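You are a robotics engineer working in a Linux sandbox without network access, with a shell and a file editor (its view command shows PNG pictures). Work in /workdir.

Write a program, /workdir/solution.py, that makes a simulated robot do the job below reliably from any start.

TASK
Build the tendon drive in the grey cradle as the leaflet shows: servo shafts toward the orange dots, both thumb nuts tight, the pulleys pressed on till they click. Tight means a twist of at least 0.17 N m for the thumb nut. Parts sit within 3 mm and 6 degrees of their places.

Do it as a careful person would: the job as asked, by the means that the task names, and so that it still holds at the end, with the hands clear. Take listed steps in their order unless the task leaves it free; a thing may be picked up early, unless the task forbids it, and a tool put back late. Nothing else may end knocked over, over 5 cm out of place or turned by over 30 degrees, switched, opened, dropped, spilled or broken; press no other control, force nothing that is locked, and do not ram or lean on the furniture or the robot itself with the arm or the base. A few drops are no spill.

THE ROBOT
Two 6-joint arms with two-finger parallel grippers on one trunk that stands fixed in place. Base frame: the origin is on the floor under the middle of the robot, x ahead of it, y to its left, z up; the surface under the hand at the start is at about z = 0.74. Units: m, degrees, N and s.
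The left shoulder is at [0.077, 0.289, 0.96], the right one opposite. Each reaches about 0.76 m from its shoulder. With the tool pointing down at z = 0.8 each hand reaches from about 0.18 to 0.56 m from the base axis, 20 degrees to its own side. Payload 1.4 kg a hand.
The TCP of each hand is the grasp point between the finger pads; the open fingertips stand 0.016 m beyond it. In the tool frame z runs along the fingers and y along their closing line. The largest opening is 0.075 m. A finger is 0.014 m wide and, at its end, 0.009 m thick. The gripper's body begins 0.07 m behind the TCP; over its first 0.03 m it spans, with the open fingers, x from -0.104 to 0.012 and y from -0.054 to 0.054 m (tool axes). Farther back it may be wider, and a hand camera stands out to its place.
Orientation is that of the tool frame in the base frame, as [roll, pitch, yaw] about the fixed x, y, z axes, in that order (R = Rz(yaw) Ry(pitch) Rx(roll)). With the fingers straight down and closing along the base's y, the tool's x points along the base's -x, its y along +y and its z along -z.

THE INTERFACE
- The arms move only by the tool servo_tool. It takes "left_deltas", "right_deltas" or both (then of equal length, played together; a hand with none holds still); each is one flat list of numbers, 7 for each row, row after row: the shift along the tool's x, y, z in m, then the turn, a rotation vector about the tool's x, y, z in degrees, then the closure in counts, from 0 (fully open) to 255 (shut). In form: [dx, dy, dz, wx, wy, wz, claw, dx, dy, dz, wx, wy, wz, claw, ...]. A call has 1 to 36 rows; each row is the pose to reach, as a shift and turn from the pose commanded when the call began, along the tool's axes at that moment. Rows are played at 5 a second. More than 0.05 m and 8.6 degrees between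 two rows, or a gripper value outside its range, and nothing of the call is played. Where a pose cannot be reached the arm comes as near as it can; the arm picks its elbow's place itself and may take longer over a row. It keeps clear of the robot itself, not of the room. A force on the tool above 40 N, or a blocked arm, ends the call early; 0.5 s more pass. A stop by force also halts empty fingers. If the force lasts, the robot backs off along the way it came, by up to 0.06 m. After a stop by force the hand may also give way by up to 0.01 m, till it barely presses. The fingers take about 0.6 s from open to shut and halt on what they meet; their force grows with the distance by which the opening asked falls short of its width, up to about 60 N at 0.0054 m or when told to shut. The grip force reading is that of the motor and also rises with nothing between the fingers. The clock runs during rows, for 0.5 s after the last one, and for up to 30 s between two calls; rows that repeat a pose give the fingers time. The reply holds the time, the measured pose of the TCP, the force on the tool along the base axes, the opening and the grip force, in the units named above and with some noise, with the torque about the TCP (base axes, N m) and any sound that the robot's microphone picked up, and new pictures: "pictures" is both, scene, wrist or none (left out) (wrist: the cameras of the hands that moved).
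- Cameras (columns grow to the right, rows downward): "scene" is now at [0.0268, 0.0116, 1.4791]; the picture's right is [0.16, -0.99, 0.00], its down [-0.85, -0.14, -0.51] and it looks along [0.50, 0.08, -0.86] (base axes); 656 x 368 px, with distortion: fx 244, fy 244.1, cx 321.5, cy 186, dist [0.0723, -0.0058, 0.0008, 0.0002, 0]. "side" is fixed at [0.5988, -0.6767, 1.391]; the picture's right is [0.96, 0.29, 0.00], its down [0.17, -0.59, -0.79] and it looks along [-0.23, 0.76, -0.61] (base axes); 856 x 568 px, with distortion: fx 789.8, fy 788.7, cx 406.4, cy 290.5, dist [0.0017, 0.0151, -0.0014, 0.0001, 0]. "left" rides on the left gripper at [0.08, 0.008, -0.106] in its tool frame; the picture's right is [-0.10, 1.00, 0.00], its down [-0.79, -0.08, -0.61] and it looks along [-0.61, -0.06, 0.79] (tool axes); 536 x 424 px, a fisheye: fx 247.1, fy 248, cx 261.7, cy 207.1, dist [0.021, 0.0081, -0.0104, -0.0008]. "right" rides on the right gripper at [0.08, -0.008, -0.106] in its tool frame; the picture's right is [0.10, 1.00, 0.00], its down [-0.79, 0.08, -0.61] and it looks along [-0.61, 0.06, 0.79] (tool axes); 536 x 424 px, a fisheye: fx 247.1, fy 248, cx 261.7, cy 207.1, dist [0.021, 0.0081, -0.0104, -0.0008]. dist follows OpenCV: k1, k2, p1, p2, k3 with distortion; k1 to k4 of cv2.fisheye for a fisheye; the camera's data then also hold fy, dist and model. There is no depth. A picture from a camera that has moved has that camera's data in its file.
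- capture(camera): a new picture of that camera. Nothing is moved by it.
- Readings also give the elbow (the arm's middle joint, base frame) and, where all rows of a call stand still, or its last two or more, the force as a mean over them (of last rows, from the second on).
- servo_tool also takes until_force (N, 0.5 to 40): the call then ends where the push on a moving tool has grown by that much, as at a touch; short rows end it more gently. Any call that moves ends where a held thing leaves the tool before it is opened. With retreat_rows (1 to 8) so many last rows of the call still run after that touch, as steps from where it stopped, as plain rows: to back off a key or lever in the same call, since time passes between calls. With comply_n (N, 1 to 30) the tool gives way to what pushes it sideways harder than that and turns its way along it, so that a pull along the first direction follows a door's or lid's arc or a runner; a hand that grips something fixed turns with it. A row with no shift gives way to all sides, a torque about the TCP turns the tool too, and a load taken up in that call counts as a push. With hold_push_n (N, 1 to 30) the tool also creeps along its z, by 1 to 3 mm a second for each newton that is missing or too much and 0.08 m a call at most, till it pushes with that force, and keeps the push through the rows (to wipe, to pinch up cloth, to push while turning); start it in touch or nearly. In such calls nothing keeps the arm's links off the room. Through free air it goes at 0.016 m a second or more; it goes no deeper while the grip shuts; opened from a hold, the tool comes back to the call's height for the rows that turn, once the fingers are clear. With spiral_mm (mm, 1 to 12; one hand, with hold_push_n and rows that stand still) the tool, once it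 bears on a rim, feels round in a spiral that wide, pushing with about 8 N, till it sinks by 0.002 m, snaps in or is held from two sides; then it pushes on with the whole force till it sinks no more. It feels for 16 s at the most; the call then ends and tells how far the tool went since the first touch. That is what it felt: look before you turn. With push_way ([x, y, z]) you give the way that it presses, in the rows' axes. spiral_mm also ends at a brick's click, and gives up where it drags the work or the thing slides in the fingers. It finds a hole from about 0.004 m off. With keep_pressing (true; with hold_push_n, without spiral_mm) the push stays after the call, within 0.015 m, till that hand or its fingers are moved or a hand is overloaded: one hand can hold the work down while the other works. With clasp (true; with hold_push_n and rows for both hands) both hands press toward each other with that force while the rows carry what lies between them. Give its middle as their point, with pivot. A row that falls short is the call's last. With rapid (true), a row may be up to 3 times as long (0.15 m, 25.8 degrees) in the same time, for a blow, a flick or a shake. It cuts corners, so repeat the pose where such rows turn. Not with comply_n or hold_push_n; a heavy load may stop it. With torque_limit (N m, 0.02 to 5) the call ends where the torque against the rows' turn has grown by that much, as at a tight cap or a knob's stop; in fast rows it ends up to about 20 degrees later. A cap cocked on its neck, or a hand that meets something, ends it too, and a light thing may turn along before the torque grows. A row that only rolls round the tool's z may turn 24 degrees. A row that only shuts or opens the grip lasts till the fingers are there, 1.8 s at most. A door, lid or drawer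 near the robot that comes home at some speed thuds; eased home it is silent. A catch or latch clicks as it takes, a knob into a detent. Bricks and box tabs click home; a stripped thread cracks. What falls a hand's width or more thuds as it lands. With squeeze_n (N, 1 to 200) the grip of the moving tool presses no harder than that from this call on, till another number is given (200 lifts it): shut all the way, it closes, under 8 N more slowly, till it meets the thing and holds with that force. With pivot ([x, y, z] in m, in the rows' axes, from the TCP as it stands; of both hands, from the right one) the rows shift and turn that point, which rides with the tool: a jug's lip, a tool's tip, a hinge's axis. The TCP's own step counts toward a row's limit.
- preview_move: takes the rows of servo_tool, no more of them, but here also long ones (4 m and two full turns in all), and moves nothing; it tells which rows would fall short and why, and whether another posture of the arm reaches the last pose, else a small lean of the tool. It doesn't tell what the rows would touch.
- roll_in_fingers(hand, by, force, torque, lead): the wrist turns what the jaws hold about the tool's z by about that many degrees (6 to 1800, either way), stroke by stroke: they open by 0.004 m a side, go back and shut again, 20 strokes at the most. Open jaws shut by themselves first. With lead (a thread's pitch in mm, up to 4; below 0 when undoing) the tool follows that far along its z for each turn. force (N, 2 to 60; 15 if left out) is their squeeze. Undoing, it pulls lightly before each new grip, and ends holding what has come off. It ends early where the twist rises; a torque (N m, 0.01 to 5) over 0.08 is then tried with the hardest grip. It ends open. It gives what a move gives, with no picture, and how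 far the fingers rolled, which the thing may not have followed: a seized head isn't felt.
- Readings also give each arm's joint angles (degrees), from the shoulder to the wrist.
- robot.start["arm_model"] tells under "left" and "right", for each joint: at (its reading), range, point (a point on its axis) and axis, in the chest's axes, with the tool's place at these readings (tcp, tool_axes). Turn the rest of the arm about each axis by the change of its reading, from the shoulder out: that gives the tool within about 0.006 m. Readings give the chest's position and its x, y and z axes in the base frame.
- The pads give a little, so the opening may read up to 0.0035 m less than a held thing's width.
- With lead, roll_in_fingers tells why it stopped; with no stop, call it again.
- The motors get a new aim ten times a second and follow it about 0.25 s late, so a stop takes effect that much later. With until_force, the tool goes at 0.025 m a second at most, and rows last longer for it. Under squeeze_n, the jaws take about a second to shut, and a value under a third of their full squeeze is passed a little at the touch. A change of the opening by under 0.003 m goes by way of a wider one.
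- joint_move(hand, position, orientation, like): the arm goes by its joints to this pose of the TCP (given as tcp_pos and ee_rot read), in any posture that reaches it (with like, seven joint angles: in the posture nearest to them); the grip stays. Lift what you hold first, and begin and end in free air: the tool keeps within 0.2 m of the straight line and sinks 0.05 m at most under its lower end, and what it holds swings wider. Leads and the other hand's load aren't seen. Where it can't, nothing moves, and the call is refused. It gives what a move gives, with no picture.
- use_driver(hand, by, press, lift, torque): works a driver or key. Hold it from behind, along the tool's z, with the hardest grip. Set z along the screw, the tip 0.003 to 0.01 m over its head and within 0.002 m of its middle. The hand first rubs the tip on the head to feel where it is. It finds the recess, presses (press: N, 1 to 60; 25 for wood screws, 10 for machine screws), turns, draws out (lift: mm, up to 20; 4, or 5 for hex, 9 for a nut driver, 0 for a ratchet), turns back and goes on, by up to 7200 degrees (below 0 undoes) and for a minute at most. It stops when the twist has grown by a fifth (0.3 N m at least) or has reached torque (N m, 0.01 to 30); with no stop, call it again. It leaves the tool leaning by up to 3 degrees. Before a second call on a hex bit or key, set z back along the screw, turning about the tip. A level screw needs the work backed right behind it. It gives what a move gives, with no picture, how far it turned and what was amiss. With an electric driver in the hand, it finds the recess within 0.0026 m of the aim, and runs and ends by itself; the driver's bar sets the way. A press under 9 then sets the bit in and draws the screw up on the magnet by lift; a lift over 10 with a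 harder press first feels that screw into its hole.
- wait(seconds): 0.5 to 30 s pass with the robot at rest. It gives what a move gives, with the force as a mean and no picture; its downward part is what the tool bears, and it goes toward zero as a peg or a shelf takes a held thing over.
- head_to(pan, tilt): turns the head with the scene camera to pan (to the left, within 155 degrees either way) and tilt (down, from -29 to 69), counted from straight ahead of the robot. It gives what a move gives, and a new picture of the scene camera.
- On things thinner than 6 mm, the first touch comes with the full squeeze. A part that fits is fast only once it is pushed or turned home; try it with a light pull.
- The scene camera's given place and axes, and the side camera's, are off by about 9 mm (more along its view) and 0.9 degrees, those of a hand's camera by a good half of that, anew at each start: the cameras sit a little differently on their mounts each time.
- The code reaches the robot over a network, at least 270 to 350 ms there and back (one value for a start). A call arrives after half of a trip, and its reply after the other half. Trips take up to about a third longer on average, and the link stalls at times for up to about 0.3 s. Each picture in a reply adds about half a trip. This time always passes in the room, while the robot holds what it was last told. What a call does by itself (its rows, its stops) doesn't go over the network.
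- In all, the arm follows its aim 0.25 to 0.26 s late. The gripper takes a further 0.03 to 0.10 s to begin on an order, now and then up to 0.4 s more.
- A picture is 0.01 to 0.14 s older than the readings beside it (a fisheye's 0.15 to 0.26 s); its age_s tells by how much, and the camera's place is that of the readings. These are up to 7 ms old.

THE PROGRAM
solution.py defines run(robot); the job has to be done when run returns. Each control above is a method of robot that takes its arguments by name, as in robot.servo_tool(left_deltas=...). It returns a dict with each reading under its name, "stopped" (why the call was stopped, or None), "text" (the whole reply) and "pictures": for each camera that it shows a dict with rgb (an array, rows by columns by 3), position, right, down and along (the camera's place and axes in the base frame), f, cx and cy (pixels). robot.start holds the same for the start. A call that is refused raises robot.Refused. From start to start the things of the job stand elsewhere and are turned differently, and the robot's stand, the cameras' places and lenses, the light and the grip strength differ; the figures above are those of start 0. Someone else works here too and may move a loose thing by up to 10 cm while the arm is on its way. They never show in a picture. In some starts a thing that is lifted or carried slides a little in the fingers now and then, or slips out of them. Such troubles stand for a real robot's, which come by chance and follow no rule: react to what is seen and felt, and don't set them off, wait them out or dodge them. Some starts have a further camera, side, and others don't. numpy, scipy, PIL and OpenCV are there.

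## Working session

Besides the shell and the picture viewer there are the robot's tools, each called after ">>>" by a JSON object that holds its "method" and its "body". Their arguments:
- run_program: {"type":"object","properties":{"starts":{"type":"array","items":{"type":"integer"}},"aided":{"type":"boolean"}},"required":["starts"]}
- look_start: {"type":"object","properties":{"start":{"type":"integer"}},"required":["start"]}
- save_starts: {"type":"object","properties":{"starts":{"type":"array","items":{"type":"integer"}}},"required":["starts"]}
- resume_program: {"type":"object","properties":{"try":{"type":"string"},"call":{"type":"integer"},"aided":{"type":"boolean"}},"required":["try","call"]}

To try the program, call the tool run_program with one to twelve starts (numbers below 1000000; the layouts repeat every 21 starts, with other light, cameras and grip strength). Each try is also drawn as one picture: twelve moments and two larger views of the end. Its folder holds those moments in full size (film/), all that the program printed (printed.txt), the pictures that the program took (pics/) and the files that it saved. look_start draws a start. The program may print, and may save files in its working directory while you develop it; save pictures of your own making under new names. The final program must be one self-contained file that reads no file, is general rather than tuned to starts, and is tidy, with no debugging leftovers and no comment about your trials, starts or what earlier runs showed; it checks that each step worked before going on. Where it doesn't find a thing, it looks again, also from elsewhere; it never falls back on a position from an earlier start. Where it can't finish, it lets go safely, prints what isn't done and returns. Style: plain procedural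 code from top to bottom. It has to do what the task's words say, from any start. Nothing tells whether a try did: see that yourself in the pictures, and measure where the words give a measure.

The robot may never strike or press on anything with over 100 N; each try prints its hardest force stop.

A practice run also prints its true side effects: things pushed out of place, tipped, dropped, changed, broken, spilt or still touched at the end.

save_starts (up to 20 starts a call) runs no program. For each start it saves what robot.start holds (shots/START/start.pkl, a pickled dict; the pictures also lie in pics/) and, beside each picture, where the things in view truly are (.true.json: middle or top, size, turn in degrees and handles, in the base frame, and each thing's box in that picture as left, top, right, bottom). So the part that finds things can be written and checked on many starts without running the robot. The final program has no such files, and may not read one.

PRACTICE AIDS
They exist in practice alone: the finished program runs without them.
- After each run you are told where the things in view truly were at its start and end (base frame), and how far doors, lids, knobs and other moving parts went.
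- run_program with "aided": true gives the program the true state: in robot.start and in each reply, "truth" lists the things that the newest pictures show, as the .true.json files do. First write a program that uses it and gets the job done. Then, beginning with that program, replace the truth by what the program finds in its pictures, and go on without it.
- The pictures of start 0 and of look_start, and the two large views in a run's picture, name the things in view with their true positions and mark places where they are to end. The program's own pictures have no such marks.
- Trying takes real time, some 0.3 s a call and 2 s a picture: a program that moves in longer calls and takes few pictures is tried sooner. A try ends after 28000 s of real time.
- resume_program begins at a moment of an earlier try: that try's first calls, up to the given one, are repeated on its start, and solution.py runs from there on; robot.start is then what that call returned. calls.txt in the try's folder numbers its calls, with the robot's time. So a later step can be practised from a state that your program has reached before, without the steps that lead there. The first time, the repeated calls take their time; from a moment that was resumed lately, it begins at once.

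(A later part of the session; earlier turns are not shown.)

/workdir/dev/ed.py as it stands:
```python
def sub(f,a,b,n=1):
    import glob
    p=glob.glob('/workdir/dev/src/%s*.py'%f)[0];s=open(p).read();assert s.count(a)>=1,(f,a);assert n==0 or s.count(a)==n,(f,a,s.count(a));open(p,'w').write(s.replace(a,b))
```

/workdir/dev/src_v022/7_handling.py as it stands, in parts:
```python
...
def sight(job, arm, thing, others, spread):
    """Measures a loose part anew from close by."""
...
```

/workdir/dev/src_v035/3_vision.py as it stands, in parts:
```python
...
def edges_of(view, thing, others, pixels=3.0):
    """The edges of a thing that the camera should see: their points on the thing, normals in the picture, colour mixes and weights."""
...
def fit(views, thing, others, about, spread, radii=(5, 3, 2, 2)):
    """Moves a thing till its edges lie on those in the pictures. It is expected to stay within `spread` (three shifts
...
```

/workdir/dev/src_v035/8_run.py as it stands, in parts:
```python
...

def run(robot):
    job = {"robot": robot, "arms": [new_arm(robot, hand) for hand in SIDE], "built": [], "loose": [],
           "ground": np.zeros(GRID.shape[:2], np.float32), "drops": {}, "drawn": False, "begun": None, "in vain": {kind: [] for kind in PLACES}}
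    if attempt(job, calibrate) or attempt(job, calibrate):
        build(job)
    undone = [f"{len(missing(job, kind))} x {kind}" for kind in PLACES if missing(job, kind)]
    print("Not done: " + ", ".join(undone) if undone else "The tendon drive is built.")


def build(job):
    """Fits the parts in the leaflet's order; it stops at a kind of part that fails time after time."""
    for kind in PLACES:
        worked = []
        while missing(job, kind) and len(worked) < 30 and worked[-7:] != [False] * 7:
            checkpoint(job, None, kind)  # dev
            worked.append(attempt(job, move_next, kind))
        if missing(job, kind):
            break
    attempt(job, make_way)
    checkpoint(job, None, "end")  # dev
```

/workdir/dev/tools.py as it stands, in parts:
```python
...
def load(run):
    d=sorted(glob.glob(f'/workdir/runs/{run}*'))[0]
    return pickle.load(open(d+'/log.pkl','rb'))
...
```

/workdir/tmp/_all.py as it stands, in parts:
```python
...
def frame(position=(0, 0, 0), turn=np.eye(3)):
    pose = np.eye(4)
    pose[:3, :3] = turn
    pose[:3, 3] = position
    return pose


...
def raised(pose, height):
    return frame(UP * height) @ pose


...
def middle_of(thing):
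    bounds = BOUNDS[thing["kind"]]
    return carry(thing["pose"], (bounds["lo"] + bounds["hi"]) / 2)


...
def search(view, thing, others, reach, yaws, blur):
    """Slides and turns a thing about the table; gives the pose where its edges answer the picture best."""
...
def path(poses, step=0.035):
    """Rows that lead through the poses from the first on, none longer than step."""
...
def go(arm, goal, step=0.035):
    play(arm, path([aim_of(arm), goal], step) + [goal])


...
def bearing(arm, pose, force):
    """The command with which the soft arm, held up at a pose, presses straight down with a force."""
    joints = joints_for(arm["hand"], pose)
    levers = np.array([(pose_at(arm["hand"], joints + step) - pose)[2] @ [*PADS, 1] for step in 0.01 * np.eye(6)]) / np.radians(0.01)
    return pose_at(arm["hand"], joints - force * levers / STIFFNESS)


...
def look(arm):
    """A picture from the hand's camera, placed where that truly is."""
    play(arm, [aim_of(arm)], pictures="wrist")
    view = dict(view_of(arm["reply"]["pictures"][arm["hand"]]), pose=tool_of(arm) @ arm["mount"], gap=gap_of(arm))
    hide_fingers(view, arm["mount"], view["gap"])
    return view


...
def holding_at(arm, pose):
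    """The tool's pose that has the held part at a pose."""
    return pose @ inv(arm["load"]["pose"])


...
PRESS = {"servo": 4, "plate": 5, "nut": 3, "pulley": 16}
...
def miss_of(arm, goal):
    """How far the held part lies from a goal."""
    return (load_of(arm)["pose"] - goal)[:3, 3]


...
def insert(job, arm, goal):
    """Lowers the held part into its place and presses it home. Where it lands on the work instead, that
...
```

```bash
cd /workdir; cat > tmp/e72.py <<'EOF'
import sys;sys.path.insert(0,'/workdir/dev')
from ed import sub
sub('7','''    close, about, spread = look(arm), frame(middle_of(thing)), (3, 3, height_spread, 0.01, 0.01, 3)
    alone = fit([close], thing, others, about, spread, (8, 5, 3, 2, 2))  # dev
    if len(edges_of(close, thing, others)[0]) > 20 and fit([close], thing, others, about, spread, (8, 5, 3, 2, 2))["share"] < 0.12:
''','''    close, about, spread = look(arm), frame(middle_of(thing)), (3, 3, height_spread, 0.01, 0.01, 3)
    alone = fit([close], thing, others, about, spread, WIDE_RADII)  # dev
    if len(edges_of(close, thing, others)[0]) > 20 and fit([close], thing, others, about, spread, WIDE_RADII)["share"] < 0.12:
''')
sub('7','''    thing = fit([above, close], thing, others, about, spread, (8, 5, 3, 2, 2))
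''','''    sight = above["pose"][:3, 3] - middle_of(thing)
    shifts = [frame(steps * height_spread / 1e3 * sight / sight[2]) for steps in (0, 1.6, -1.6)]  # the first picture leaves open how far off it is
    thing = max((fit([above, close], dict(thing, pose=shift @ thing["pose"]), others, shift @ about, spread, WIDE_RADII) for shift in shifts),
                key=lambda seen: seen["share"])
''')
sub('7','''        if miss_of(arm, goal)[2] < entry - 0.003 or kind == "pulley":
            go(arm, bearing(arm, holding_at(arm, raised(aim, 0)), PRESS[kind]), 0.005)
''','''        entered = miss_of(arm, goal)[2] < entry - 0.003
        if entered or kind == "pulley":
            go(arm, bearing(arm, holding_at(arm, aim), PRESS[kind] - 3 * (not entered)), 0.005)
''')
sub('7','"nut": 3, "pulley": 16}','"nut": 3, "pulley": 19}')
sub('7','for extra in (0, 3, 6):','for extra in (0, 1.5, 3):')
EOF
python3 tmp/e72.py; grep -n "(8, 5, 3, 2, 2)" dev/src/*.py | cut -c1-140; sed -n 1,140p dev/src/3_vision.py | grep -n "^[A-Z_]* =\|^def "
```

```text
dev/src/5_arms.py:180:    seen = fit([view], cradle, others, about, (2, 2, 2, 0.5, 0.5, 0.5), (8, 5, 3, 2, 2))
dev/src/6_survey.py:171:    found = max((fit(views, thing, others, frame(middle_of(thing)), ANYHOW, (8, 5, 3, 2, 2)) for thing in tries), ke
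4:FINGER_OUTLINE = np.array([[8.7, 20.8, -49.8], [8.2, 15.2, -35], [8.2, 9, -20.1], [7.5, 6.6, -12.2], [7.8, 4, 1.7], [7.6, 2, 13.7], [6, 1, 16],
8:def contrast_table():
20:CONTRAST = contrast_table()
23:def view_of(picture):
46:def project(view, points):
65:def pixels_at(image, spots):
72:def hide_fingers(view, mount, gap):
83:def edges_of(view, thing, others, pixels=3.0):
106:def find_edges(view, spot, normal, mix, radius):
122:def slopes(view, points, normal, about):
129:def fit(views, thing, others, about, spread, radii=(5, 3, 2, 2)):
```

```bash
cd /workdir; cat dev/src/2_shapes.py; sed -n '1,/^def fit(/p' dev/src/3_vision.py; sed -n '/^def find(/,$p' dev/src/3_vision.py
```

```text
# ---------------------------------------------------------------- the things' shapes

WOOD, GREY, ORANGE, WHITE, BLACK, BRASS, STEEL = range(7)
TINTS = np.array([[[165, 120, 70], [165, 120, 70]], [[50, 53, 53], [113, 118, 116]], [[95, 35, 8], [205, 105, 42]],
                  [[120, 115, 100], [220, 220, 212]], [[28, 26, 23], [42, 42, 41]], [[110, 65, 12], [200, 175, 75]],
                  [[130, 130, 128], [190, 190, 188]]], float)  # for each paint: upright faces, level faces


def box(x, y, z, paint=BLACK, holes=(), corner=0.0):
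    """A box between the given bounds; edges are left out within `corner` of its upright edges."""
    return {"lo": np.array([min(x), min(y), z[0]]) / 1e3, "hi": np.array([max(x), max(y), z[1]]) / 1e3,
            "round": False, "paint": paint, "holes": holes, "corner": corner / 1e3}


def rod(x, y, radius, z, paint=BLACK, holes=()):
    return dict(box((x - radius, x + radius), (y - radius, y + radius), z, paint, holes), round=True)


POCKETS = ((1, -38), (-1, 0), (1, 38))  # for each pocket: the end that has the dots, and its place along the cradle
STUDS = (-85, 85)
SHAPES = {
    "cradle": [box((-45.7, 45.7), (-99.6, 99.6), (1.1, 6.1), GREY),
               box((-30.9, 30.9), (-59.7, 59.7), (6.1, 23.8), GREY, [box((-20.8, 20.8), (y - 10.7, y + 10.7), (6, 40)) for _, y in POCKETS], 3),
               *[box((-20.8, 20.8), (y - 10.7, y + 10.7), (6, 6.5)) for _, y in POCKETS],
               *[box((-11.7, 11.7), (99.6 * end, 121.8 * end), (0.8, 4.2), GREY) for end in (-1, 1)],
               *[rod(0, y, 7.7, (6.1, 42), GREY) for y in STUDS], *[rod(0, y, 2.2, (42, 59.3), STEEL) for y in STUDS],
               *[rod(38.4 * end, y, 5.6, (6.1, 6.4), ORANGE) for end, y in POCKETS],
               *[rod(26.3 * end, y, 3.05, (23.8, 24.1), ORANGE) for end, y in POCKETS]],
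    "servo": [box((-19.5, 19.5), (-9.7, 9.7), (1.2, 37.2)), box((-27, 27), (-9.1, 9.1), (27.8, 29.7)),
              rod(10, 0, 5.8, (37.2, 43)), rod(10, 0, 2.4, (43, 49.4), BRASS)],
    "plate": [box((-23.4, 23.4), (-98.3, 98.3), (0.5, 5), WHITE,
                  [rod(10 * end, y, 7, (-1, 9)) for end, y in POCKETS] + [rod(0, y, 2.95, (-1, 9)) for y in STUDS], 7)],
    "rest": [box((-29.7, 29.7), (57.6 * end, 66.5 * end), (1.1, 14.2)) for end in (-1, 1)],
    "nut": [rod(0, 0, radius, z, BRASS, [rod(0, 0, 3, (-1, 20))]) for radius, z in ((12.2, (3.3, 13.3)), (7, (0, 3.3)))],
    "pulley": [rod(0, 0, 14.05, (1.4, 14.05), ORANGE), rod(0, 0, 2.9, (13.9, 14.1), STEEL)],
}
ROUND, SMALL = ("nut", "pulley"), ("nut", "pulley", "servo")
REST_HEIGHT = 0.0145
PLACES = {  # where the parts belong, in the cradle's frame and in the leaflet's order
    "servo": [frame([0, y / 1e3, 0.006], yawed(90 - 90 * end)) for end, y in POCKETS],
    "plate": [frame([0, 0, 0.0428])],
    "nut": [frame([0, y / 1e3, 0.0475]) for y in STUDS],
    "pulley": [frame([0.01 * end, y / 1e3, 0.049]) for end, y in POCKETS]}


UPRIGHT, ON_EDGE, UPSIDE_DOWN = (0, 0, 0), (0, 90, 0), (0, 180, 0)  # how a part can lie, as rotation vectors
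FALLS = {"servo": [(0, 75, 0), (0, -75, 0), (90, 0, 0), (-90, 0, 0), (0, -156, 0)], "plate": [],
         "nut": [ON_EDGE, UPSIDE_DOWN], "pulley": [ON_EDGE, UPSIDE_DOWN]}


def thing_at(kind, pose, fall=UPRIGHT):
    return {"kind": kind, "pose": pose, "fall": fall}


def without(things, thing):
    return [other for other in things if other is not thing]


def span(shape, eye, rays):
    """Where the rays enter and leave a shape, and the axes of the faces that they cross there."""
    a, b = (shape["lo"] - eye) / rays, (shape["hi"] - eye) / rays
    near, far = np.minimum(a, b), np.maximum(a, b)
    if shape["round"]:
        off = eye[:2] - (shape["lo"][:2] + shape["hi"][:2]) / 2
        flat, toward = (rays[:, :2] ** 2).sum(1), rays[:, :2] @ off
        square = toward ** 2 - flat * (off @ off - (shape["hi"][0] - shape["lo"][0]) ** 2 / 4)
        root = np.sqrt(np.maximum(square, 0))
        near[:, :2] = ((-toward - root) / flat)[:, None]
        far[:, :2] = np.where(square > 0, (root - toward) / flat, -1.0)[:, None]
    return near.max(1), far.min(1), near.argmax(1), far.argmin(1)


BOUNDS = {kind: {"lo": np.min([shape["lo"] for shape in shapes], 0), "hi": np.max([shape["hi"] for shape in shapes], 0), "round": False}
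          for kind, shapes in SHAPES.items()}


def middle_of(thing):
    bounds = BOUNDS[thing["kind"]]
    return carry(thing["pose"], (bounds["lo"] + bounds["hi"]) / 2)


def points_of(thing):
    return carry(thing["pose"], outline(SHAPES[thing["kind"]], np.ones(3), 0.004)[0])


def lying(kind, fall):
    """The pose of a part that has fallen over and rests at the origin."""
    thing = thing_at(kind, frame(turn=rot(np.radians(fall))))
    return frame(-np.array([*middle_of(thing)[:2], points_of(thing)[:, 2].min()]) * any(fall)) @ thing["pose"]


def cast(things, eye, rays):
    """The depth and the tint's number of what each ray meets first; the table lies behind all."""
    depth, tint = np.full(len(rays), 9.0), np.full(len(rays), 2 * WOOD)
    for thing in things:
        pose = thing["pose"]
        origin, ways = (eye - pose[:3, 3]) @ pose[:3, :3], rays @ pose[:3, :3] + 1e-12
        enter, leave, _, _ = span(BOUNDS[thing["kind"]], origin, ways)
        some = np.flatnonzero((enter < leave) & (leave > 0))
        for shape in SHAPES[thing["kind"]] if len(some) else ():
            enter, leave, axis, _ = span(shape, origin, ways[some])
            for hole in shape["holes"]:
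                begin, end, _, wall = span(hole, origin, ways[some])
                through = (begin <= enter) & (enter < end)
                enter, axis = np.where(through, end, enter), np.where(through, wall, axis)
            hit = (enter < leave) & (enter > 0) & (enter < depth[some])
            depth[some[hit]], tint[some[hit]] = enter[hit], 2 * shape["paint"] + (axis[hit] == np.abs(pose[2, :3]).argmax())
    return depth, tint


def outline(shapes, eye, step):
    """Points on the shapes' edges and on their outlines as seen from eye, with the edges' directions."""
    points, ways, lines = [], [], []
    for solid in shapes:
        for shape in (solid, *solid["holes"]):
            lo, hi = shape["lo"], shape["hi"]
            levels = max(lo[2], solid["lo"][2]), min(hi[2], solid["hi"][2])
            if shape["round"]:
                middle, radius = (lo + hi) / 2, (hi[0] - lo[0]) / 2
                angles = np.linspace(0, 2 * np.pi, max(10, int(2 * np.pi * radius / step)), endpoint=False)
                for z in levels if levels[1] - levels[0] > 0.0006 else levels[1:]:
                    points.append(np.column_stack([middle[0] + radius * np.cos(angles), middle[1] + radius * np.sin(angles), 0 * angles + z]))
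                    ways.append(np.column_stack([-np.sin(angles), np.cos(angles), 0 * angles]))
                off = eye[:2] - middle[:2]
                spread = np.arccos(min(1.0, radius / (np.linalg.norm(off) + 1e-9)))
                posts = [middle[:2] + radius * np.array([np.cos(a), np.sin(a)]) for a in np.arctan2(off[1], off[0]) + np.array([-spread, spread])]
            else:
                posts = [(lo[0], lo[1]), (hi[0], lo[1]), (hi[0], hi[1]), (lo[0], hi[1])]
                lines += [((*posts[k - 1], z), (*posts[k], z), shape["corner"] + 0.0005) for z in levels for k in range(4)]
            if shape is solid and shape["corner"] < 0.001:
                lines += [((*post, levels[0]), (*post, levels[1]), 0.0003) for post in posts]
    for begin, end, margin in lines:
        way = np.subtract(end, begin)
        length = np.linalg.norm(way)
        count = int((length - 2 * margin) / step)
        if count > 0:
            points.append(begin + (margin + (np.arange(count)[:, None] + 0.5) / count * (length - 2 * margin)) * way / length)
            ways.append(np.tile(way / length, (count, 1)))
    return np.vstack(points), np.vstack(ways)


# ---------------------------------------------------------------- pictures

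FINGER_OUTLINE = np.array([[8.7, 20.8, -49.8], [8.2, 15.2, -35], [8.2, 9, -20.1], [7.5, 6.6, -12.2], [7.8, 4, 1.7], [7.6, 2, 13.7], [6, 1, 16],
                           [5.2, -0.1, 15.4], [-3.7, -0.2, 14.9], [-15.3, -0.5, 0.7], [-31.6, 0.4, -18.7], [-48.4, 1.6, -36.5]]) / 1e3


def contrast_table():
    """For each pair of tints, the mix of red, green and blue that rises by one from the first to the second and heeds shade
    little. A fourth number lets any change of colour count at the top of brass, which mirrors what is over it."""
    tints = TINTS.reshape(-1, 3)
    table = np.zeros((len(tints), len(tints), 4))
    for (a, one), (b, other) in itertools.product(enumerate(tints), repeat=2):
        if np.linalg.norm(other - one) > 50:
            mix = np.linalg.solve(300 * np.eye(3) + 0.06 * (np.outer(one, one) + np.outer(other, other)), other - one)
            table[a, b] = *mix / (mix @ (other - one)), 0.007 * (2 * BRASS + 1 in (a, b))
    return table


CONTRAST = contrast_table()


def view_of(picture):
    """A picture with its colours balanced on the wood of the table, each pixel's paint, the lens and the camera's pose."""
    rgb = picture["rgb"].astype(np.float32)
    red, green, blue = rgb.transpose(2, 0, 1)
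    wood = (red > 1.15 * green) & (red < 1.75 * green) & (green > 1.2 * blue) & (red > 70)
    if wood.sum() > 500:
        rgb *= TINTS[WOOD, 1] / np.median(rgb[wood], 0)
    red, green, blue = cv2.GaussianBlur(rgb, (0, 0), 0.7).transpose(2, 0, 1)
    total = red + green + blue + 15
    warm, ruddy = (red - blue) / total, (red + blue - 2 * green) / total
    paint = np.select([(warm > 0.3) & (ruddy > np.interp(total, (230, 370), (0.09, 0.0))),
                       (warm > 0.07) & (ruddy < -0.08) | (warm > 0.34) & (total > 100) & (total < 300),
                       total < 190, (warm < 0.13) & (total > 500), warm < 0.13], [ORANGE, BRASS, BLACK, WHITE, GREY], WOOD)
    clear = np.zeros(paint.shape, np.uint8)
    clear[4:-4, 4:-4] = 1
    if picture["model"] == "fisheye":
        rows, columns = np.indices(paint.shape)
        clear[np.hypot(columns - picture["cx"], rows - picture["cy"]) > 1.04 * picture["f"]] = 0
    axes = Rotation.from_matrix(np.column_stack([picture["right"], picture["down"], picture["along"]])).as_matrix()
    return {"rgb": rgb, "paint": paint.astype(np.uint8), "clear": clear, "pose": frame(picture["position"], axes),
            "lens": {key: picture[key] for key in ("f", "fy", "cx", "cy", "dist", "model")}}


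def project(view, points):
    """The pixels of points."""
    lens, k = view["lens"], view["lens"]["dist"]
    x, y, z = np.moveaxis((points - view["pose"][:3, 3]) @ view["pose"][:3, :3], -1, 0)
    if lens["model"] == "fisheye":
        off = np.hypot(x, y) + 1e-12
        angle = np.arctan2(off, z)
        square = np.minimum(angle * angle, 1.7)
        scale = angle * (1 + square * (k[0] + square * (k[1] + square * (k[2] + square * k[3])))) / off
        u, v = x * scale, y * scale
    else:
        x, y = x / np.maximum(z, 0.01), y / np.maximum(z, 0.01)
        square = np.minimum(x * x + y * y, 4.0)
        scale = 1 + square * (k[0] + square * (k[1] + square * k[4]))
        u = x * scale + 2 * k[2] * x * y + k[3] * (square + 2 * x * x)
        v = y * scale + k[2] * (square + 2 * y * y) + 2 * k[3] * x * y
    return np.stack([lens["f"] * u + lens["cx"], lens["fy"] * v + lens["cy"]], -1)


def pixels_at(image, spots):
    """What an image holds at the nearest pixels; zero outside it."""
    column, row = np.moveaxis(np.rint(spots).astype(int), -1, 0)
    inside = (row >= 0) & (row < image.shape[0]) & (column >= 0) & (column < image.shape[1])
    return image[row * inside, column * inside] * inside


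def hide_fingers(view, mount, gap):
    """Marks the pixels that the camera's own gripper covers."""
    one = np.vstack([[[9, 28, -62], [9, 27, -52]], FINGER_OUTLINE * 1e3]) / 1e3 + [0, gap / 2, 0]
    rim = project(dict(view, pose=mount), np.vstack([one, one[::-1] * [1, -1, 1]]))
    rows = view["clear"].shape[0]
    cover = cv2.fillPoly(np.zeros_like(view["clear"]), [np.rint(np.vstack([rim, [rim[-1, 0], rows], [rim[0, 0], rows]])).astype(np.int32)], 1)
    view["clear"] = view["clear"] * (1 - cv2.dilate(cover, np.ones((7, 7), np.uint8)))


# ---------------------------------------------------------------- fitting shapes to a picture

def edges_of(view, thing, others, pixels=3.0):
    """The edges of a thing that the camera should see: their points on the thing, normals in the picture, colour mixes and weights."""
    eye, pose, f = view["pose"][:3, 3], thing["pose"], view["lens"]["f"]
    own_eye = carry(inv(pose), eye)
    own, ways = outline(SHAPES[thing["kind"]], own_eye, pixels * np.linalg.norm(own_eye) / f)
    keep = pixels_at(view["clear"], project(view, carry(pose, own))) > 0
    own, points, ways = own[keep], carry(pose, own[keep]), ways[keep] @ pose[:3, :3].T
    spot, reach = project(view, points), np.linalg.norm(points - eye, axis=1)
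    rays = (points - eye) / reach[:, None]
    aside = np.cross(rays, ways)
    slant = np.linalg.norm(aside, axis=1)
    aside /= slant[:, None] + 1e-9
    along = project(view, points + 1e-4 * ways) - spot
    normal = along[:, ::-1] * [1, -1] / (np.linalg.norm(along, axis=1)[:, None] + 1e-12)
    normal *= np.sign(((project(view, points + 1e-4 * aside) - spot) * normal).sum(1))[:, None]
    fan = np.concatenate([rays + aside * k / f for k in (0, -0.4, 0.4, -2.5, 2.5)])
    depth, tint = (found.reshape(5, -1) for found in cast([thing] + without(others, thing), eye, fan))
    mix = CONTRAST[tint[1], tint[2]]
    weight = np.where((tint[1] == tint[3]) & (tint[2] == tint[4]), 1.0, 0.3) * np.where(tint[1] // 2 == tint[2] // 2, 0.6, 1.0)
    keep = (depth[0] > reach - 0.0006) & (slant > 0.25) & (depth[1:3].min(0) < reach + 0.004) & mix.any(1)
    return own[keep], normal[keep], mix[keep], weight[keep]


def find_edges(view, spot, normal, mix, radius):
    """How far along its normal each edge really lies, in pixels, and how clear it is there, from 0 to 1."""
    steps = np.arange(-radius - 1.5, radius + 1.6, 0.5)
    profile = 0
    for slide in (-1.0, 0.0, 1.0):
        at = (spot + slide * normal[:, ::-1] * [1, -1])[:, None] + steps[:, None] * normal[:, None]
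        profile = profile + cv2.remap(view["rgb"], at.astype(np.float32), None, cv2.INTER_LINEAR, borderMode=cv2.BORDER_REPLICATE) / 3
    change = (profile[:, 4:] + profile[:, 3:-1] - profile[:, 1:-3] - profile[:, :-4]) / 2
    rise = np.maximum(np.einsum("nkc,nc->nk", change, mix[:, :3]), np.linalg.norm(change, axis=2) * mix[:, 3:])
    left, middle, right, steps = rise[:, :-2], rise[:, 1:-1], rise[:, 2:], steps[3:-3]
    peaks = np.where((middle >= left) & (middle > right) & (middle > 0), middle, 0)
    best = np.arange(len(spot)), (np.minimum(peaks, 0.5) * np.exp(-0.8 * (steps / radius) ** 2)).argmax(1)
    between_steps = np.clip((right[best] - left[best]) / (2 * middle[best] - left[best] - right[best] + 1e-9), -1, 1)
    return steps[best[1]] + 0.25 * between_steps, np.clip(peaks[best] / 0.22, 0, 1) ** 2


def slopes(view, points, normal, about):
    """How each edge moves along its normal in the picture as its point is shifted along and turned round the axes of a frame."""
    spot = project(view, points)
    pull = np.column_stack([((project(view, points + 1e-5 * axis) - spot) * normal).sum(1) / 1e-5 for axis in about[:3, :3].T])
    return np.hstack([pull, np.cross(carry(inv(about), points), pull)])


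def fit(views, thing, others, about, spread, radii=(5, 3, 2, 2)):
def find(view, kind, known, count, bare=1.0):
    """The things of a kind that the head's picture shows on the bare table besides the known ones, the clearest first."""
    found = [recognize(view, thing_at(kind, pose), known, 0.016, ON_TABLE) for pose in likely_places(view, kind, known, count + 2, bare)]
    kept = []
    for thing in sorted(found, key=lambda thing: -thing["share"]):
        if all(apart(thing["pose"], other["pose"])[0] > 0.018 for other in kept):
            kept.append(thing)
    return kept[:count]
```

```bash
cd /workdir; cat > tmp/e73.py <<'EOF'
import sys;sys.path.insert(0,'/workdir/dev')
from ed import sub
sub('5','(8, 5, 3, 2, 2)','WIDE_RADII')
sub('6','(8, 5, 3, 2, 2)','WIDE_RADII')
sub('3','''# ---------------------------------------------------------------- fitting shapes to a picture

''','''# ---------------------------------------------------------------- fitting shapes to a picture

RADII, WIDE_RADII = (5, 3, 2, 2), (8, 5, 3, 2, 2)  # how many pixels away an edge is sought in each round of a fit


''')
sub('3','radii=(5, 3, 2, 2)','radii=RADII')
s=open('/workdir/dev/src/8_run.py').read()
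a=s.index('def run(robot)');b=s.index('def build(job)')
open('/workdir/dev/src/8_run.py','w').write(s[:a]+s[b:]+'\n\n'+s[a:b].rstrip()+'\n')
EOF
python3 tmp/e73.py; python3 - <<'EOF'
import pickle,glob,re,collections
C=collections.Counter()
for f in sorted(glob.glob('/workdir/runs/03[56]_*/log.pkl')):
    for e in pickle.load(open(f,'rb')):
        if 'call' in e:
            for l in e['reply']['text'].split('\n'):
                if not l.startswith(("time_s", "left_", "right_", "chest", "head")): C[re.sub(r'[-\d.]+','#',l)[:150]]+=1
for k,v in C.most_common(30): print(v,k)
EOF
grep -h "twists" runs/036*/notes.txt | awk -F'twists' '{print $2}' | grep -v "^ \[[-0-9., ]*0\.0[0-9]*\]" | cut -c1-130
```

```text
7982 left joints allow a turn about the tool's z of: [#, #]
7150 right joints allow a turn about the tool's z of: [#, #]
535 stops so far: #, the hardest at # N
72 heard: snap
28 stopped in row # (right hand): the torque grew by the amount asked; the commanded pose is now the measured one
25 stopped in row # (left hand): the torque grew by the amount asked; the commanded pose is now the measured one
8 stopped in row # (right hand): the force on the tool passed its limit at # N (the readings are from after the stop); the commanded pose is now the mea
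4 stopped in row # (left hand): the held thing left the tool; the commanded pose is now the measured one
4 heard: pop
2 stopped in row # (right hand): the held thing left the tool; the commanded pose is now the measured one
1 right hand out of reach, approached as far as the arm can: row # (row #: the arm can't take that pose from this posture; short by # m and # degrees)
 [0.2, 0.29, 0.3, 0.3, 0.29, 0.15, 0.12, 0.29, 0.36, 0.44] 23.7 23.2 [ 0.1  0.6 11.4] 0
 [0.07, 0.15, 0.17, 0.23, 0.21, 0.21, 0.19, 0.26, 0.36, 0.26, 0.31, 0.34] 23.1 23.1 [ 1.   1.2 12.7] 0
 [0.21, 0.24, 0.28, 0.3, 0.3, 0.3, 0.35, 0.33, 0.37] 23.0 23.6 [ 1.4  1.4 12.9] 0
 [0.2, 0.29, 0.35, 0.34] 23.5 23.0 [ 0.6 -0.4 10.7] 0
 [0.08, 0.12, 0.16, 0.16, 0.11, 0.1, 0.17, 0.18, 0.23, 0.22, 0.19, 0.21] 23.6 23.4 [ 3.1 -0.1 13.3] 0
 [-0.01, 0.15, 0.2, 0.16, 0.21, 0.2, 0.18, 0.24, 0.24, 0.25, 0.31, 0.38] 23.5 23.2 [ 3.8  0.2 13.4] 0
 [0.26, 0.34, 0.39] 23.4 23.5 [ 0.3  0.3 12. ] 0
 [0.14, 0.21, 0.19, 0.17, 0.21, 0.26, 0.19, 0.2, 0.17, 0.3, 0.35, 0.4] 23.0 23.0 [-1.4 -1.9 11.4] 0
 [0.25, 0.2, 0.1, 0.22, 0.29, 0.52, 0.42] 23.9 23.1 [ 0.4  0.4 12.4] 0
 [0.18, 0.36, 0.25, 0.19, 0.11, 0.21, 0.22, 0.26, 0.25, 0.31, 0.28, 0.31] 23.5 23.0 [ 0.5  0.9 10.6] 0
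 [0.27, 0.34, 0.31, 0.33, 0.35, 0.4] 23.3 23.4 [ 0.4 -0.4 11.6] 0
 [0.19, 0.31, 0.28, 0.24, 0.14, 0.25, 0.34, 0.46] 23.6 23.0 [-1.1 -0.7 11.7] 0
 [0.1, 0.19, 0.1, 0.14, 0.3, 0.34, 0.14, 0.11, 0.13, 0.17, 0.16, 0.15] 22.9 22.9 [ 2.7  0.5 12. ] 0
 [0.37, 0.61, 0.43] 23.1 23.4 [ 1.8 -0.5 11.8] 0
 [0.14, 0.27, 0.36, 0.39, 0.34, 0.19, 0.13, 0.1, 0.32, 0.45, 0.38] 23.3 23.6 [ 4.7  0.3 11.2] 0
 [0.11, 0.11, 0.15, 0.16, 0.17, 0.19, 0.23, 0.17, 0.26, 0.26, 0.26, 0.25] 22.9 22.9 [-0.3  0.7 11.7] 0
 [0.16, 0.32, 0.34] 23.2 23.2 [-0.4 -0.6 13.2] 0
 [0.17, 0.13, 0.24, 0.33, 0.32, 0.39] 23.6 23.2 [ 0.8  0.7 12.1] 0
 [0.08, 0.05, 0.12, 0.2, 0.1, 0.19, 0.16, 0.16, 0.19, 0.21, 0.18, 0.29] 23.1 22.6 [ 2.1  0.  13.9] 0
 [0.18, 0.21, 0.21, 0.15, 0.19, 0.19, 0.24, 0.27, 0.29, 0.27, 0.28, 0.34] 23.0 23.0 [ 2.7  0.8 12.4] 0
 [0.25, 0.33, 0.31] 23.1 23.3 [ 0.7  0.2 11.8] 0
 [0.09, 0.04, 0.08, 0.12, 0.13, 0.13, 0.14, 0.15, 0.15, 0.18, 0.27, 0.53] 23.5 23.3 [-0.9  0.3 10.6] 0
 [0.4, 0.33, 0.19, 0.24, 0.39, 0.54] 23.8 23.3 [-0.2  0.8 10.9] 0
 [0.14, 0.14, 0.1, 0.09, 0.1, 0.07, 0.11, 0.07, 0.08, 0.08, 0.11, 0.1] 23.4 23.4 [ 2.2  0.5 13.1] 0
 [0.08, 0.24, 0.18, 0.08, 0.11, 0.07, 0.11, 0.11, 0.15, 0.16, 0.1, 0.15] 23.3 23.3 [ 2.  -0.2 12.6] 0
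 [0.35, 0.34, 0.21, 0.14, 0.24, 0.42, 0.47] 23.4 23.2 [ 2.1  1.  12.9] 0
 [0.31, 0.29, 0.3, 0.2, 0.22, 0.35, 0.35] 23.6 23.1 [ 0.3 -0.7 11.5] 0
 [0.14, 0.18, 0.25, 0.19, 0.2, 0.16, 0.2, 0.26, 0.28, 0.29, 0.3, 0.34] 23.4 22.8 [ 1.3 -0.1 12.1] 0
 [0.27, 0.25, 0.26, 0.34, 0.33, 0.35, 0.37, 0.42] 22.9 22.9 [-0.5 -0.4 15. ] 0
 [0.17, 0.24, 0.3, 0.33, 0.36] 23.5 23.5 [ 0.4 -0.3 11.2] 0
 [0.14, 0.18, 0.3, 0.25, 0.32, 0.22, 0.31, 0.32, 0.31, 0.4, 0.42] 23.5 23.0 [-0.2 -0.5 12.3] 0
 [0.16, 0.24, 0.26, 0.28, 0.34, 0.33, 0.28, 0.16, -0.02, 0.3, 0.19, 0.23] 23.5 23.1 [ 3.   0.7 11.5] 0
 [0.32, 0.32, 0.21, 0.09, 0.23, 0.42, 0.39] 23.5 23.6 [-0.8 -0.2 11.3] 0
 [0.05, 0.02, 0.11, 0.05, 0.01, -0.02, 0.12] 23.7 23.4 [-0.4  0.2 20.8] 
 [0.12, 0.16, 0.19, 0.19, 0.2, 0.19, 0.19, 0.22, 0.23, 0.23, 0.29, 0.24] 23.5 23.1 [-0.3 -0.3 11.8] 0
 [0.15, 0.27, 0.19, 0.32, 0.29, 0.27, 0.37, 0.42] 23.4 23.4 [-0.3  0.3 11.6] 0
 [0.14, 0.22, 0.48, 0.4] 23.5 23.3 [ 0.5  0.2 12.8] 0
 [0.16, 0.14, 0.2, 0.34, 0.2, 0.22, 0.21, 0.2, 0.28, 0.23, 0.27, 0.24] 23.7 23.7 [-0.2 -1.3 11.4] 0
 [0.23, 0.09, 0.23, 0.24, 0.26, 0.36, 0.26, 0.28, 0.28, 0.33, 0.36] 23.6 23.0 [ 0.1 -1.  10.9] 0
```

```bash
cd /workdir; python3 - <<'EOF'
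import pickle,glob,re,collections,os
for f in sorted(glob.glob('/workdir/runs/03[0-6]_*/log.pkl')):
    N=open(os.path.dirname(f)+'/notes.txt').read().split('\n')
    for e in pickle.load(open(f,'rb')):
        if 'call' in e and re.search('heard: (?!snap$)',e['reply']['text'],re.M):
            h=[l for l in e['reply']['text'].split('\n') if 'heard' in l]
            near=[l[:110] for l in N if l and l.split()[0].isdigit() and abs(int(l.split()[0])-e['call'])<=2 and 'work' not in l]
            if 'pop' in h[0] or 'crack' in h[0]: print(f[14:27],e['call'],h,*near,sep='\n    ')
EOF
```

```text
030_start104/
    898
    ['heard: pop']
    896 1726s     landed [-0.5 -0.1  4.3] [-0.1 -0.1  0. ] F [1.2, 0.5, 2.6] 
    897 1730s     pressed [-2.  -2.2  0.2] [-0.8 -1.5 -0.1] F [0.9, 0.6, 16.7] click
030_start90/l
    611
    ['heard: pop']
    609 1158s     landed [-1.1 -0.5  3.5] [ 0.  -0.4  0. ] F [1.1, -0.7, 1.1] 
    610 1160s     pressed [-2.2 -1.3 -2.3] [-0.7 -1.  -0.1] F [-1.7, 1.8, 16.0] click
031_start104/
    564
    ['heard: pop']
    562 1134s     landed [-0.8 -0.6  1.7] [-0.2 -0.2  0. ] F [-0.1, 0.7, 2.1] 
    563 1138s     pressed [-1.9 -3.  -2.6] [-0.6 -1.2 -0.4] F [-0.4, 0.4, 15.6] click
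035_start164/
    531
    ['heard: pop']
    529 1041s     BIASED 132 ERR [-0.  0.  0.] true [ 10. -38.  49.] tilt 1
    530 1045s     pressed [-2.9 -0.3 -4. ] [0.3 0.1 0. ] F [-5.6, -5.7, 15.5] click
035_start167/
    647
    ['heard: pop']
    645 1396s     BIASED 312 ERR [-0.  0. -2.] true [10. 38. 51.] tilt 0
    646 1400s     pressed [-1.7 -3.  -4.1] [-1.2 -0.6  0.1] F [0.2, 0.6, 15.2] click
036_start170/
    698
    ['heard: pop']
    697 1491s     regripped [-0.1 -1.1 -3. ] [1.0, 0.9, 19.4] True
036_start188/
    621
    ['heard: pop']
    620 1258s     regripped [-1.6 -1.8 -1.9] [1.3, 0.1, 19.7] True
```

```bash
cd /workdir; cat > tmp/t75.py <<'EOF'
import pickle,glob,re,collections,os,numpy as np
np.set_printoptions(suppress=True,linewidth=200)
for f in sorted(glob.glob('/workdir/runs/03[0-6]_*/log.pkl')):
    L=[e for e in pickle.load(open(f,'rb')) if 'call' in e]
    pops=[i for i,e in enumerate(L) if 'heard: pop' in e['reply']['text']]
    T=[e['reply']['truth'] for e in L if e['reply'].get('truth')]
    z={}
    for t in T[-12:]:
        for x in t:
            if 'pulley' in x['name'] and x['centre'][2]>0.79 and x['centre'][2]<0.8: z[round(x['centre'][1]*30)]=(x['centre'][2],x['tilt'])
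    if pops or any(v[0]>0.7965 for v in z.values()): print(f[14:27],'pops',pops,'end',list(z.values()))
    for i in pops:
        for e in L[i-2:i+3]:
            k=[k for k in e['words'] if 'deltas' in k]
            if not k: continue
            h=k[0].split('_')[0];r=e['reply'];d=np.array(e['words'][k[0]]).reshape(-1,7)
            print('   ',e['call'],len(d),np.round(d[-1,:3]*1e3,1),np.round(d[-1,3:],1),np.round(np.array(r[h+'_tcp_pos'])*1e3,1),r[h+'_ee_rot'],r[h+'_wrist_force'],r[h+'_torque'],r[h+'_finger_gap'],re.findall('heard: .*',r['text']))
EOF
python3 tmp/t75.py
```

```text
030_start104/ pops [897] end [(0.796, 0), (0.796, 0), (0.796, 0)]
    896 3 [-0.4 -3.7  1.9] [  1.1  -0.8  -0.4 255. ] [443.3 131.  807.8] [177.8, 1.9, 80.3] [1.2, 0.5, 2.6] [-0.05, 0.03, 0.0] 0.0267 []
    897 11 [  0.9 -23.9  40.5] [  5.6  -1.   -0.3 255. ] [442.1 129.3 803.8] [178.5, 3.3, 80.1] [0.9, 0.6, 16.7] [-0.24, 0.44, -0.06] 0.0266 ['heard: snap']
    898 3 [ -3.7  22.7 -45.5] [ -6.1  -0.2   0.5 255. ] [443.1 130.7 807.1] [178.3, 3.1, 80.1] [-3.8, 1.2, 0.3] [0.04, -0.03, 0.0] 0.0266 ['heard: pop']
    899 2 [ 0. -0.  0.] [  0.  -0.   0. 136.] [444.1 130.  808.1] [178.1, 3.1, 80.1] [-0.9, 1.2, 0.2] [-0.01, 0.01, 0.02] 0.0345 []
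    900 4 [ -1.6   2.7 -44.3] [ -0.4   0.2   0.  136. ] [442.7 131.4 843.9] [178.7, 2.9, 80.2] [-0.7, 0.3, -2.1] [-0.03, -0.05, 0.01] 0.0345 []
030_start90/l pops [610] end [(0.796, 0), (0.797, 0), (0.796, 0)]
    609 2 [-1.7 -2.7 -0.1] [  0.7  -0.4  -0.1 255. ] [393.8 184.6 809.4] [177.9, 2.7, 80.1] [1.1, -0.7, 1.1] [0.05, 0.09, 0.0] 0.0267 []
    610 9 [ -1.4 -21.7  31.6] [  4.9  -1.6  -0.3 255. ] [393.  184.  803.5] [178.6, 3.3, 80.0] [-1.7, 1.8, 16.0] [-0.38, 0.31, 0.0] 0.0268 ['heard: snap']
    611 3 [ -0.   21.9 -31.6] [ -5.4   1.    0.4 255. ] [394.  184.6 806.6] [178.4, 3.1, 80.0] [-1.8, 0.6, -0.6] [0.05, -0.02, -0.02] 0.0267 ['heard: pop']
    612 2 [ 0. -0.  0.] [  0.   0.  -0. 136.] [393.6 184.7 806.2] [178.3, 3.0, 80.0] [0.5, -0.4, 1.5] [-0.13, 0.0, -0.06] 0.035 []
    613 4 [ -1.7   1.4 -42.5] [ -0.3   0.3   0.  136. ] [393.4 183.2 842.9] [178.6, 3.0, 80.0] [-0.1, 0.3, -1.8] [-0.03, -0.06, -0.05] 0.0345 []
031_start104/ pops [563] end [(0.796, 0), (0.796, 0), (0.796, 0)]
    562 3 [-1.1 -4.5  1.6] [  1.2  -0.2   0.3 255. ] [444.  131.7 808.4] [178.0, 2.1, 80.5] [-0.1, 0.7, 2.1] [0.02, 0.01, -0.04] 0.0267 []
    563 11 [  0.9 -23.7  40.6] [  5.6  -1.   -0.3 255. ] [443.1 129.6 804.2] [178.3, 3.1, 80.0] [-0.4, 0.4, 15.6] [-0.3, 0.19, -0.06] 0.0267 ['heard: snap']
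    564 3 [ -4.3  23.2 -42.7] [ -6.4   0.1   0.8 255. ] [444.9 131.8 807.9] [178.1, 2.9, 80.2] [4.6, -3.1, 0.1] [-0.02, 0.04, 0.01] 0.0267 ['heard: pop']
    565 2 [ 0. -0.  0.] [  0.   0.  -0. 136.] [445.6 130.  807.7] [177.6, 2.9, 80.1] [0.9, -0.7, 1.5] [-0.02, 0.06, -0.05] 0.0347 []
    566 4 [ -1.6   3.5 -43.5] [ -0.7   0.2  -0.1 136. ] [444.9 130.1 844.3] [178.0, 2.7, 80.1] [2.8, -2.0, -1.1] [0.02, 0.0, 0.01] 0.0347 []
033_start87/l pops [] end [(0.797, 0)]
035_start164/ pops [530] end [(0.796, 0), (0.796, 0), (0.796, 0)]
    529 1 [ 0. -0.  0.] [ -0.   0.  -0. 255.] [446.3  68.3 813.5] [-177.2, 21.6, -84.9] [0.4, 0.1, -0.8] [0.05, 0.14, 0.07] 0.0266 []
    530 18 [55.1 38.7 51.6] [ -8.3   8.4   3.1 255. ] [444.4  66.8 809. ] [-177.8, 21.3, -85.1] [-5.6, -5.7, 15.5] [0.14, 0.0, 0.04] 0.0266 []
    531 4 [-45.3 -28.7 -59.6] [  7.9  -8.3  -3.  255. ] [447.1  67.9 812.6] [-177.4, 21.8, -85.1] [-3.6, -2.0, 0.3] [0.06, -0.02, 0.04] 0.0266 ['heard: pop']
    532 2 [ 0. -0.  0.] [ -0.   0.  -0. 136.] [447.2  67.7 812.8] [-177.4, 21.8, -85.1] [-1.5, -1.1, -0.1] [0.04, 0.03, -0.01] 0.0349 []
    533 4 [-16.3  -4.  -40.6] [  0.4  -0.5   0.  136. ] [447.4  66.6 846. ] [-178.0, 21.4, -85.4] [-3.7, -3.4, -2.6] [0.05, -0.1, -0.01] 0.0349 []
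035_start167/ pops [646] end [(0.797, 0), (0.796, 0), (0.796, 0)]
    645 1 [ 0. -0.  0.] [ -0.  -0.   0. 255.] [444.1 129.7 809.4] [178.2, 2.0, 80.6] [0.0, 0.7, 0.4] [-0.03, 0.03, 0.02] 0.0268 []
    646 12 [  0.7 -29.5  44. ] [  7.   -1.2  -0.3 255. ] [442.5 128.2 804.2] [178.8, 2.6, 80.5] [0.2, 0.6, 15.2] [-0.35, 0.2, -0.01] 0.0269 ['heard: snap']
    647 3 [ -1.9  20.5 -41.7] [ -5.8   0.6   0.2 255. ] [443.4 129.4 807.8] [178.5, 2.3, 80.6] [-1.2, 1.5, 0.7] [0.03, -0.01, 0.02] 0.0268 ['heard: pop']
    648 2 [ 0. -0.  0.] [  0.  -0.   0. 136.] [443.4 129.4 807.7] [178.6, 2.4, 80.6] [-2.0, 0.6, 0.9] [0.06, -0.03, 0.0] 0.0344 []
    649 4 [ -0.6   1.4 -43.6] [ -0.2   0.2  -0.1 136. ] [441.8 131.7 843.8] [179.1, 2.1, 80.8] [-6.5, 2.6, -2.2] [-0.06, -0.07, 0.05] 0.0344 []
036_start170/ pops [697] end []
    696 2 [ 0.5  2.1 -2.2] [ -0.5  -0.2   0.1 255. ] [424.4   3.3 809.8] [179.5, -1.6, 131.8] [-2.1, -0.3, 0.2] [0.03, -0.1, -0.03] 0.0264 []
    697 17 [ -8.3 -42.4  65.9] [ 10.1  -3.   -0.3 255. ] [423.8   1.6 804.8] [179.8, -0.3, 131.8] [1.0, 0.9, 19.4] [-0.67, -0.09, 0.04] 0.0264 ['heard: snap']
    698 11 [  4.6  28.3 -67.2] [ -9.5   2.8   0.2 255. ] [424.1   2.7 809. ] [179.3, -1.3, 131.9] [-2.2, -2.4, 1.4] [-0.04, -0.02, 0.0] 0.0264 ['heard: pop']
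    699 2 [-0. -0.  0.] [  0.  -0.  -0. 136.] [423.7   2.6 808.7] [179.4, -1.3, 132.0] [-1.3, 0.4, 0.8] [-0.02, 0.02, 0.01] 0.0354 []
    700 4 [  1.3   1.6 -44.5] [ -0.6   0.   -0.2 136. ] [423.3   2.3 843.6] [179.7, -1.4, 132.1] [-0.5, 0.7, -2.1] [0.01, -0.07, -0.01] 0.0354 []
036_start188/ pops [620] end []
    619 2 [ -1.    3.4 -10.1] [ -0.7   0.2  -0.  255. ] [443.6 131.1 808.5] [177.4, 2.0, 80.6] [-2.2, 0.2, -0.4] [0.02, -0.01, 0.01] 0.0265 []
    620 14 [  1.  -36.4  51.4] [  8.3  -1.4  -0.4 255. ] [441.7 128.9 803.6] [178.1, 3.2, 80.5] [1.3, 0.1, 19.7] [-0.37, 0.28, -0.07] 0.0266 ['heard: snap']
    621 9 [ -2.3  26.9 -51. ] [ -7.8   1.3   0.4 255. ] [443.5 130.4 808.1] [177.3, 2.2, 80.6] [-0.3, 0.7, 1.9] [-0.05, 0.08, -0.02] 0.0265 ['heard: pop']
    622 2 [ 0. -0.  0.] [  0.  -0.   0. 136.] [443.8 130.5 808.2] [177.3, 2.2, 80.6] [-0.1, -0.5, 2.1] [0.03, 0.07, 0.01] 0.0347 []
    623 5 [ -1.5   3.6 -45.5] [ -0.5  -0.    0.1 136. ] [443.2 131.9 843. ] [177.7, 2.0, 80.8] [-1.6, 0.5, -0.5] [-0.05, -0.04, 0.01] 0.0347 []
```

```bash
cd /workdir; cat dev/x13.py; ls dev/*.py; python3 - <<'EOF'
import pickle,glob,re,numpy as np
np.set_printoptions(suppress=True,linewidth=200)
# force at the end of the call in which each snap was heard
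rows=[]
for f in sorted(glob.glob('/workdir/runs/03[0156]_*/log.pkl')):
    L=[e for e in pickle.load(open(f,'rb')) if 'call' in e]
    for i,e in enumerate(L):
        if 'heard: snap' in e['reply']['text']:
            k=[k for k in e['words'] if 'deltas' in k][0];h=k.split('_')[0];r=e['reply']
            rows.append((f[14:17],round(r[h+'_wrist_force'][2]),len(e['words'][k])//7))
import collections
for run in ('030','031','035','036'): print(run,sorted(collections.Counter(x[1] for x in rows if x[0]==run).items()))
EOF
```

```text
RNG = np.random.default_rng()


def biased(arm, aim, goal):
    """Pushes a pulley that has sunk against a wall of its bore."""
    if miss_of(arm, goal)[2] > 0.0045:
        go(arm, bearing(arm, holding_at(arm, raised(aim, 0.003)), 4), 0.004)
    if miss_of(arm, goal)[2] < 0.003:
        way = RNG.uniform(0, 360)
        aim = frame(yawed(way) @ [0.004, 0, 0]) @ aim
        go(arm, holding_at(arm, raised(aim, 0.001)), 0.004)
        look(arm)
        note("    BIASED", round(way), truth_miss(arm, thing_at("pulley", goal)))
    return aim
dev/base.py
dev/build.py
dev/bundle.py
dev/bundle2.py
dev/devtail.py
dev/e1.py
dev/e2.py
dev/e3.py
dev/ed.py
dev/embed.py
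dev/exp_lib.py
dev/lib.py
dev/models.py
dev/rl.py
dev/s.py
dev/shapes_param.py
dev/sv.py
dev/tools.py
dev/vis.py
dev/vtools.py
dev/x1.py
dev/x10.py
dev/x11.py
dev/x12.py
dev/x13.py
dev/x2.py
dev/x3.py
dev/x4.py
dev/x5.py
dev/x6.py
dev/x7.py
dev/x8.py
dev/x9.py
030 [(0, 1), (1, 1), (2, 1), (3, 1), (13, 1), (14, 2), (15, 6), (16, 11), (17, 6)]
031 [(0, 1), (1, 2), (2, 1), (14, 3), (15, 8), (16, 10), (17, 6), (18, 2)]
035 [(-1, 2), (0, 5), (1, 1), (2, 3), (3, 1), (12, 1), (14, 2), (15, 4), (16, 11), (17, 5), (18, 1)]
036 [(-1, 1), (0, 1), (1, 2), (2, 1), (3, 1), (14, 2), (15, 6), (16, 16), (17, 2), (18, 2), (19, 1), (20, 1)]
```

```bash
cd /workdir; cat dev/x12.py | head -70; tail -40 runs/034_start87/notes.txt | cut -c1-170; grep -n -i "pulley" dev/x[1-9].py dev/x1[01].py | head -20
```

```text
def run(robot):
    job, _ = restore(robot, "/workdir/runs/033_start87/state608.pkl")
    move = job["begun"]
    arm, goal = move["arm"], move["goal"]
    make_way(job, arm)
    arm["opening"], arm["trim"] = 0.003, np.eye(4)
    tool = goal @ move["grasp"]
    tool = frame(carry(goal, UP * 0.0141) - carry(tool, [0.004, 0, 0.016])) @ tool
    travel(arm, raised(tool, 0.03))
    look_at_work(job, arm)
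    settle(arm, raised(tool, 0.006))
    for force in (3, 8, 12, 16, 20, 24, 28, 32):
        go(arm, bearing(arm, tool, force), 0.005)
        view = look(arm)
        note(force, arm["clicked"], mm((tool_of(arm) - tool)[:3, 3]), arm["reply"][arm["hand"] + "_wrist_force"], truth_miss(arm, thing_at("pulley", goal)), sound(arm)[1:2])
        show("press", view, [], [])
        if arm["clicked"]:
            break
    rise(arm, 0.03)
    look(arm)
    note(truth_miss(arm, thing_at("pulley", goal)))
3 1336s     work 0.91 [-0.2 -1.1 -0.6] [ 0.   0.1 -0.1]
7 1342s     settled 4 [-4.  -1.3 -1.5] 0.71
9 1345s 3 False [-3.5 -2.   1. ] [0.6, 0.0, 4.1] ERR [0. 0. 0.] true [-10.   0.  49.] tilt 0 []
11 1348s 8 False [-3.6 -2.6 -0.2] [-2.4, -2.6, 8.4] ERR [0. 0. 0.] true [-10.   0.  49.] tilt 0 []
13 1351s 12 False [-4.4 -2.4 -1.1] [-3.1, -1.8, 12.7] ERR [0. 0. 0.] true [-10.   0.  49.] tilt 0 []
15 1354s 16 False [-4.4 -3.  -1.8] [0.3, 0.8, 17.4] ERR [0. 0. 0.] true [-10.   0.  49.] tilt 0 []
17 1358s 20 False [-5.2 -2.8 -2.2] [-2.0, -0.8, 21.4] ERR [0. 0. 0.] true [-10.   0.  49.] tilt 0 []
19 1361s 24 False [-6.9 -4.4 -4.6] [-2.2, -0.9, 24.7] ERR [0. 0. 0.] true [-10.   0.  49.] tilt 0 []
21 1364s 28 False [-8.6 -5.6 -9.6] [-0.9, 1.0, 27.6] ERR [0. 0. 0.] true [-10.   0.  49.] tilt 0 []
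22 1366s     SHORT 147.6 21.5 ['stops so far: 1', 'stopped in row 4 (right hand): the arm was blocked (hand on something outside); the commanded pose is now the measured 
22 1366s Traceback (most recent call last):
  File "solution.py", line 1781, in run
    real_run(Logged(robot))
    ~~~~~~~~^^^^^^^^^^^^^^^
  File "solution.py", line 1654, in run
    go(arm, bearing(arm, tool, force), 0.005)
    ~~^^^^^^^^^^^^^^^^^^^^^^^^^^^^^^^^^^^^^^^
  File "solution.py", line 863, in go
    play(arm, path([aim_of(arm), goal], step) + [goal])
    ~~~~^^^^^^^^^^^^^^^^^^^^^^^^^^^^^^^^^^^^^^^^^^^^^^^
  File "solution.py", line 846, in play
    raise Setback(f"the {hand} arm did not get there: {reply['stopped'] or 'out of reach'}")
<run_path>.Setback: the right arm did not get there: stopped in row 4 (right hand): the arm was blocked (hand on something outside); the commanded pose is now the measure

dev/x3.py:6:    kind = "pulley"
dev/x10.py:59:    for kind in ("pulley", "nut"):
dev/x11.py:50:             (0.575, 0.0): "nut", (0.621, -0.09): "servo", (0.502, -0.072): "plate", (0.59, 0.105): "nut", (0.625, 0.127): "servo", (0.542, 0.094): "pulley"}
```

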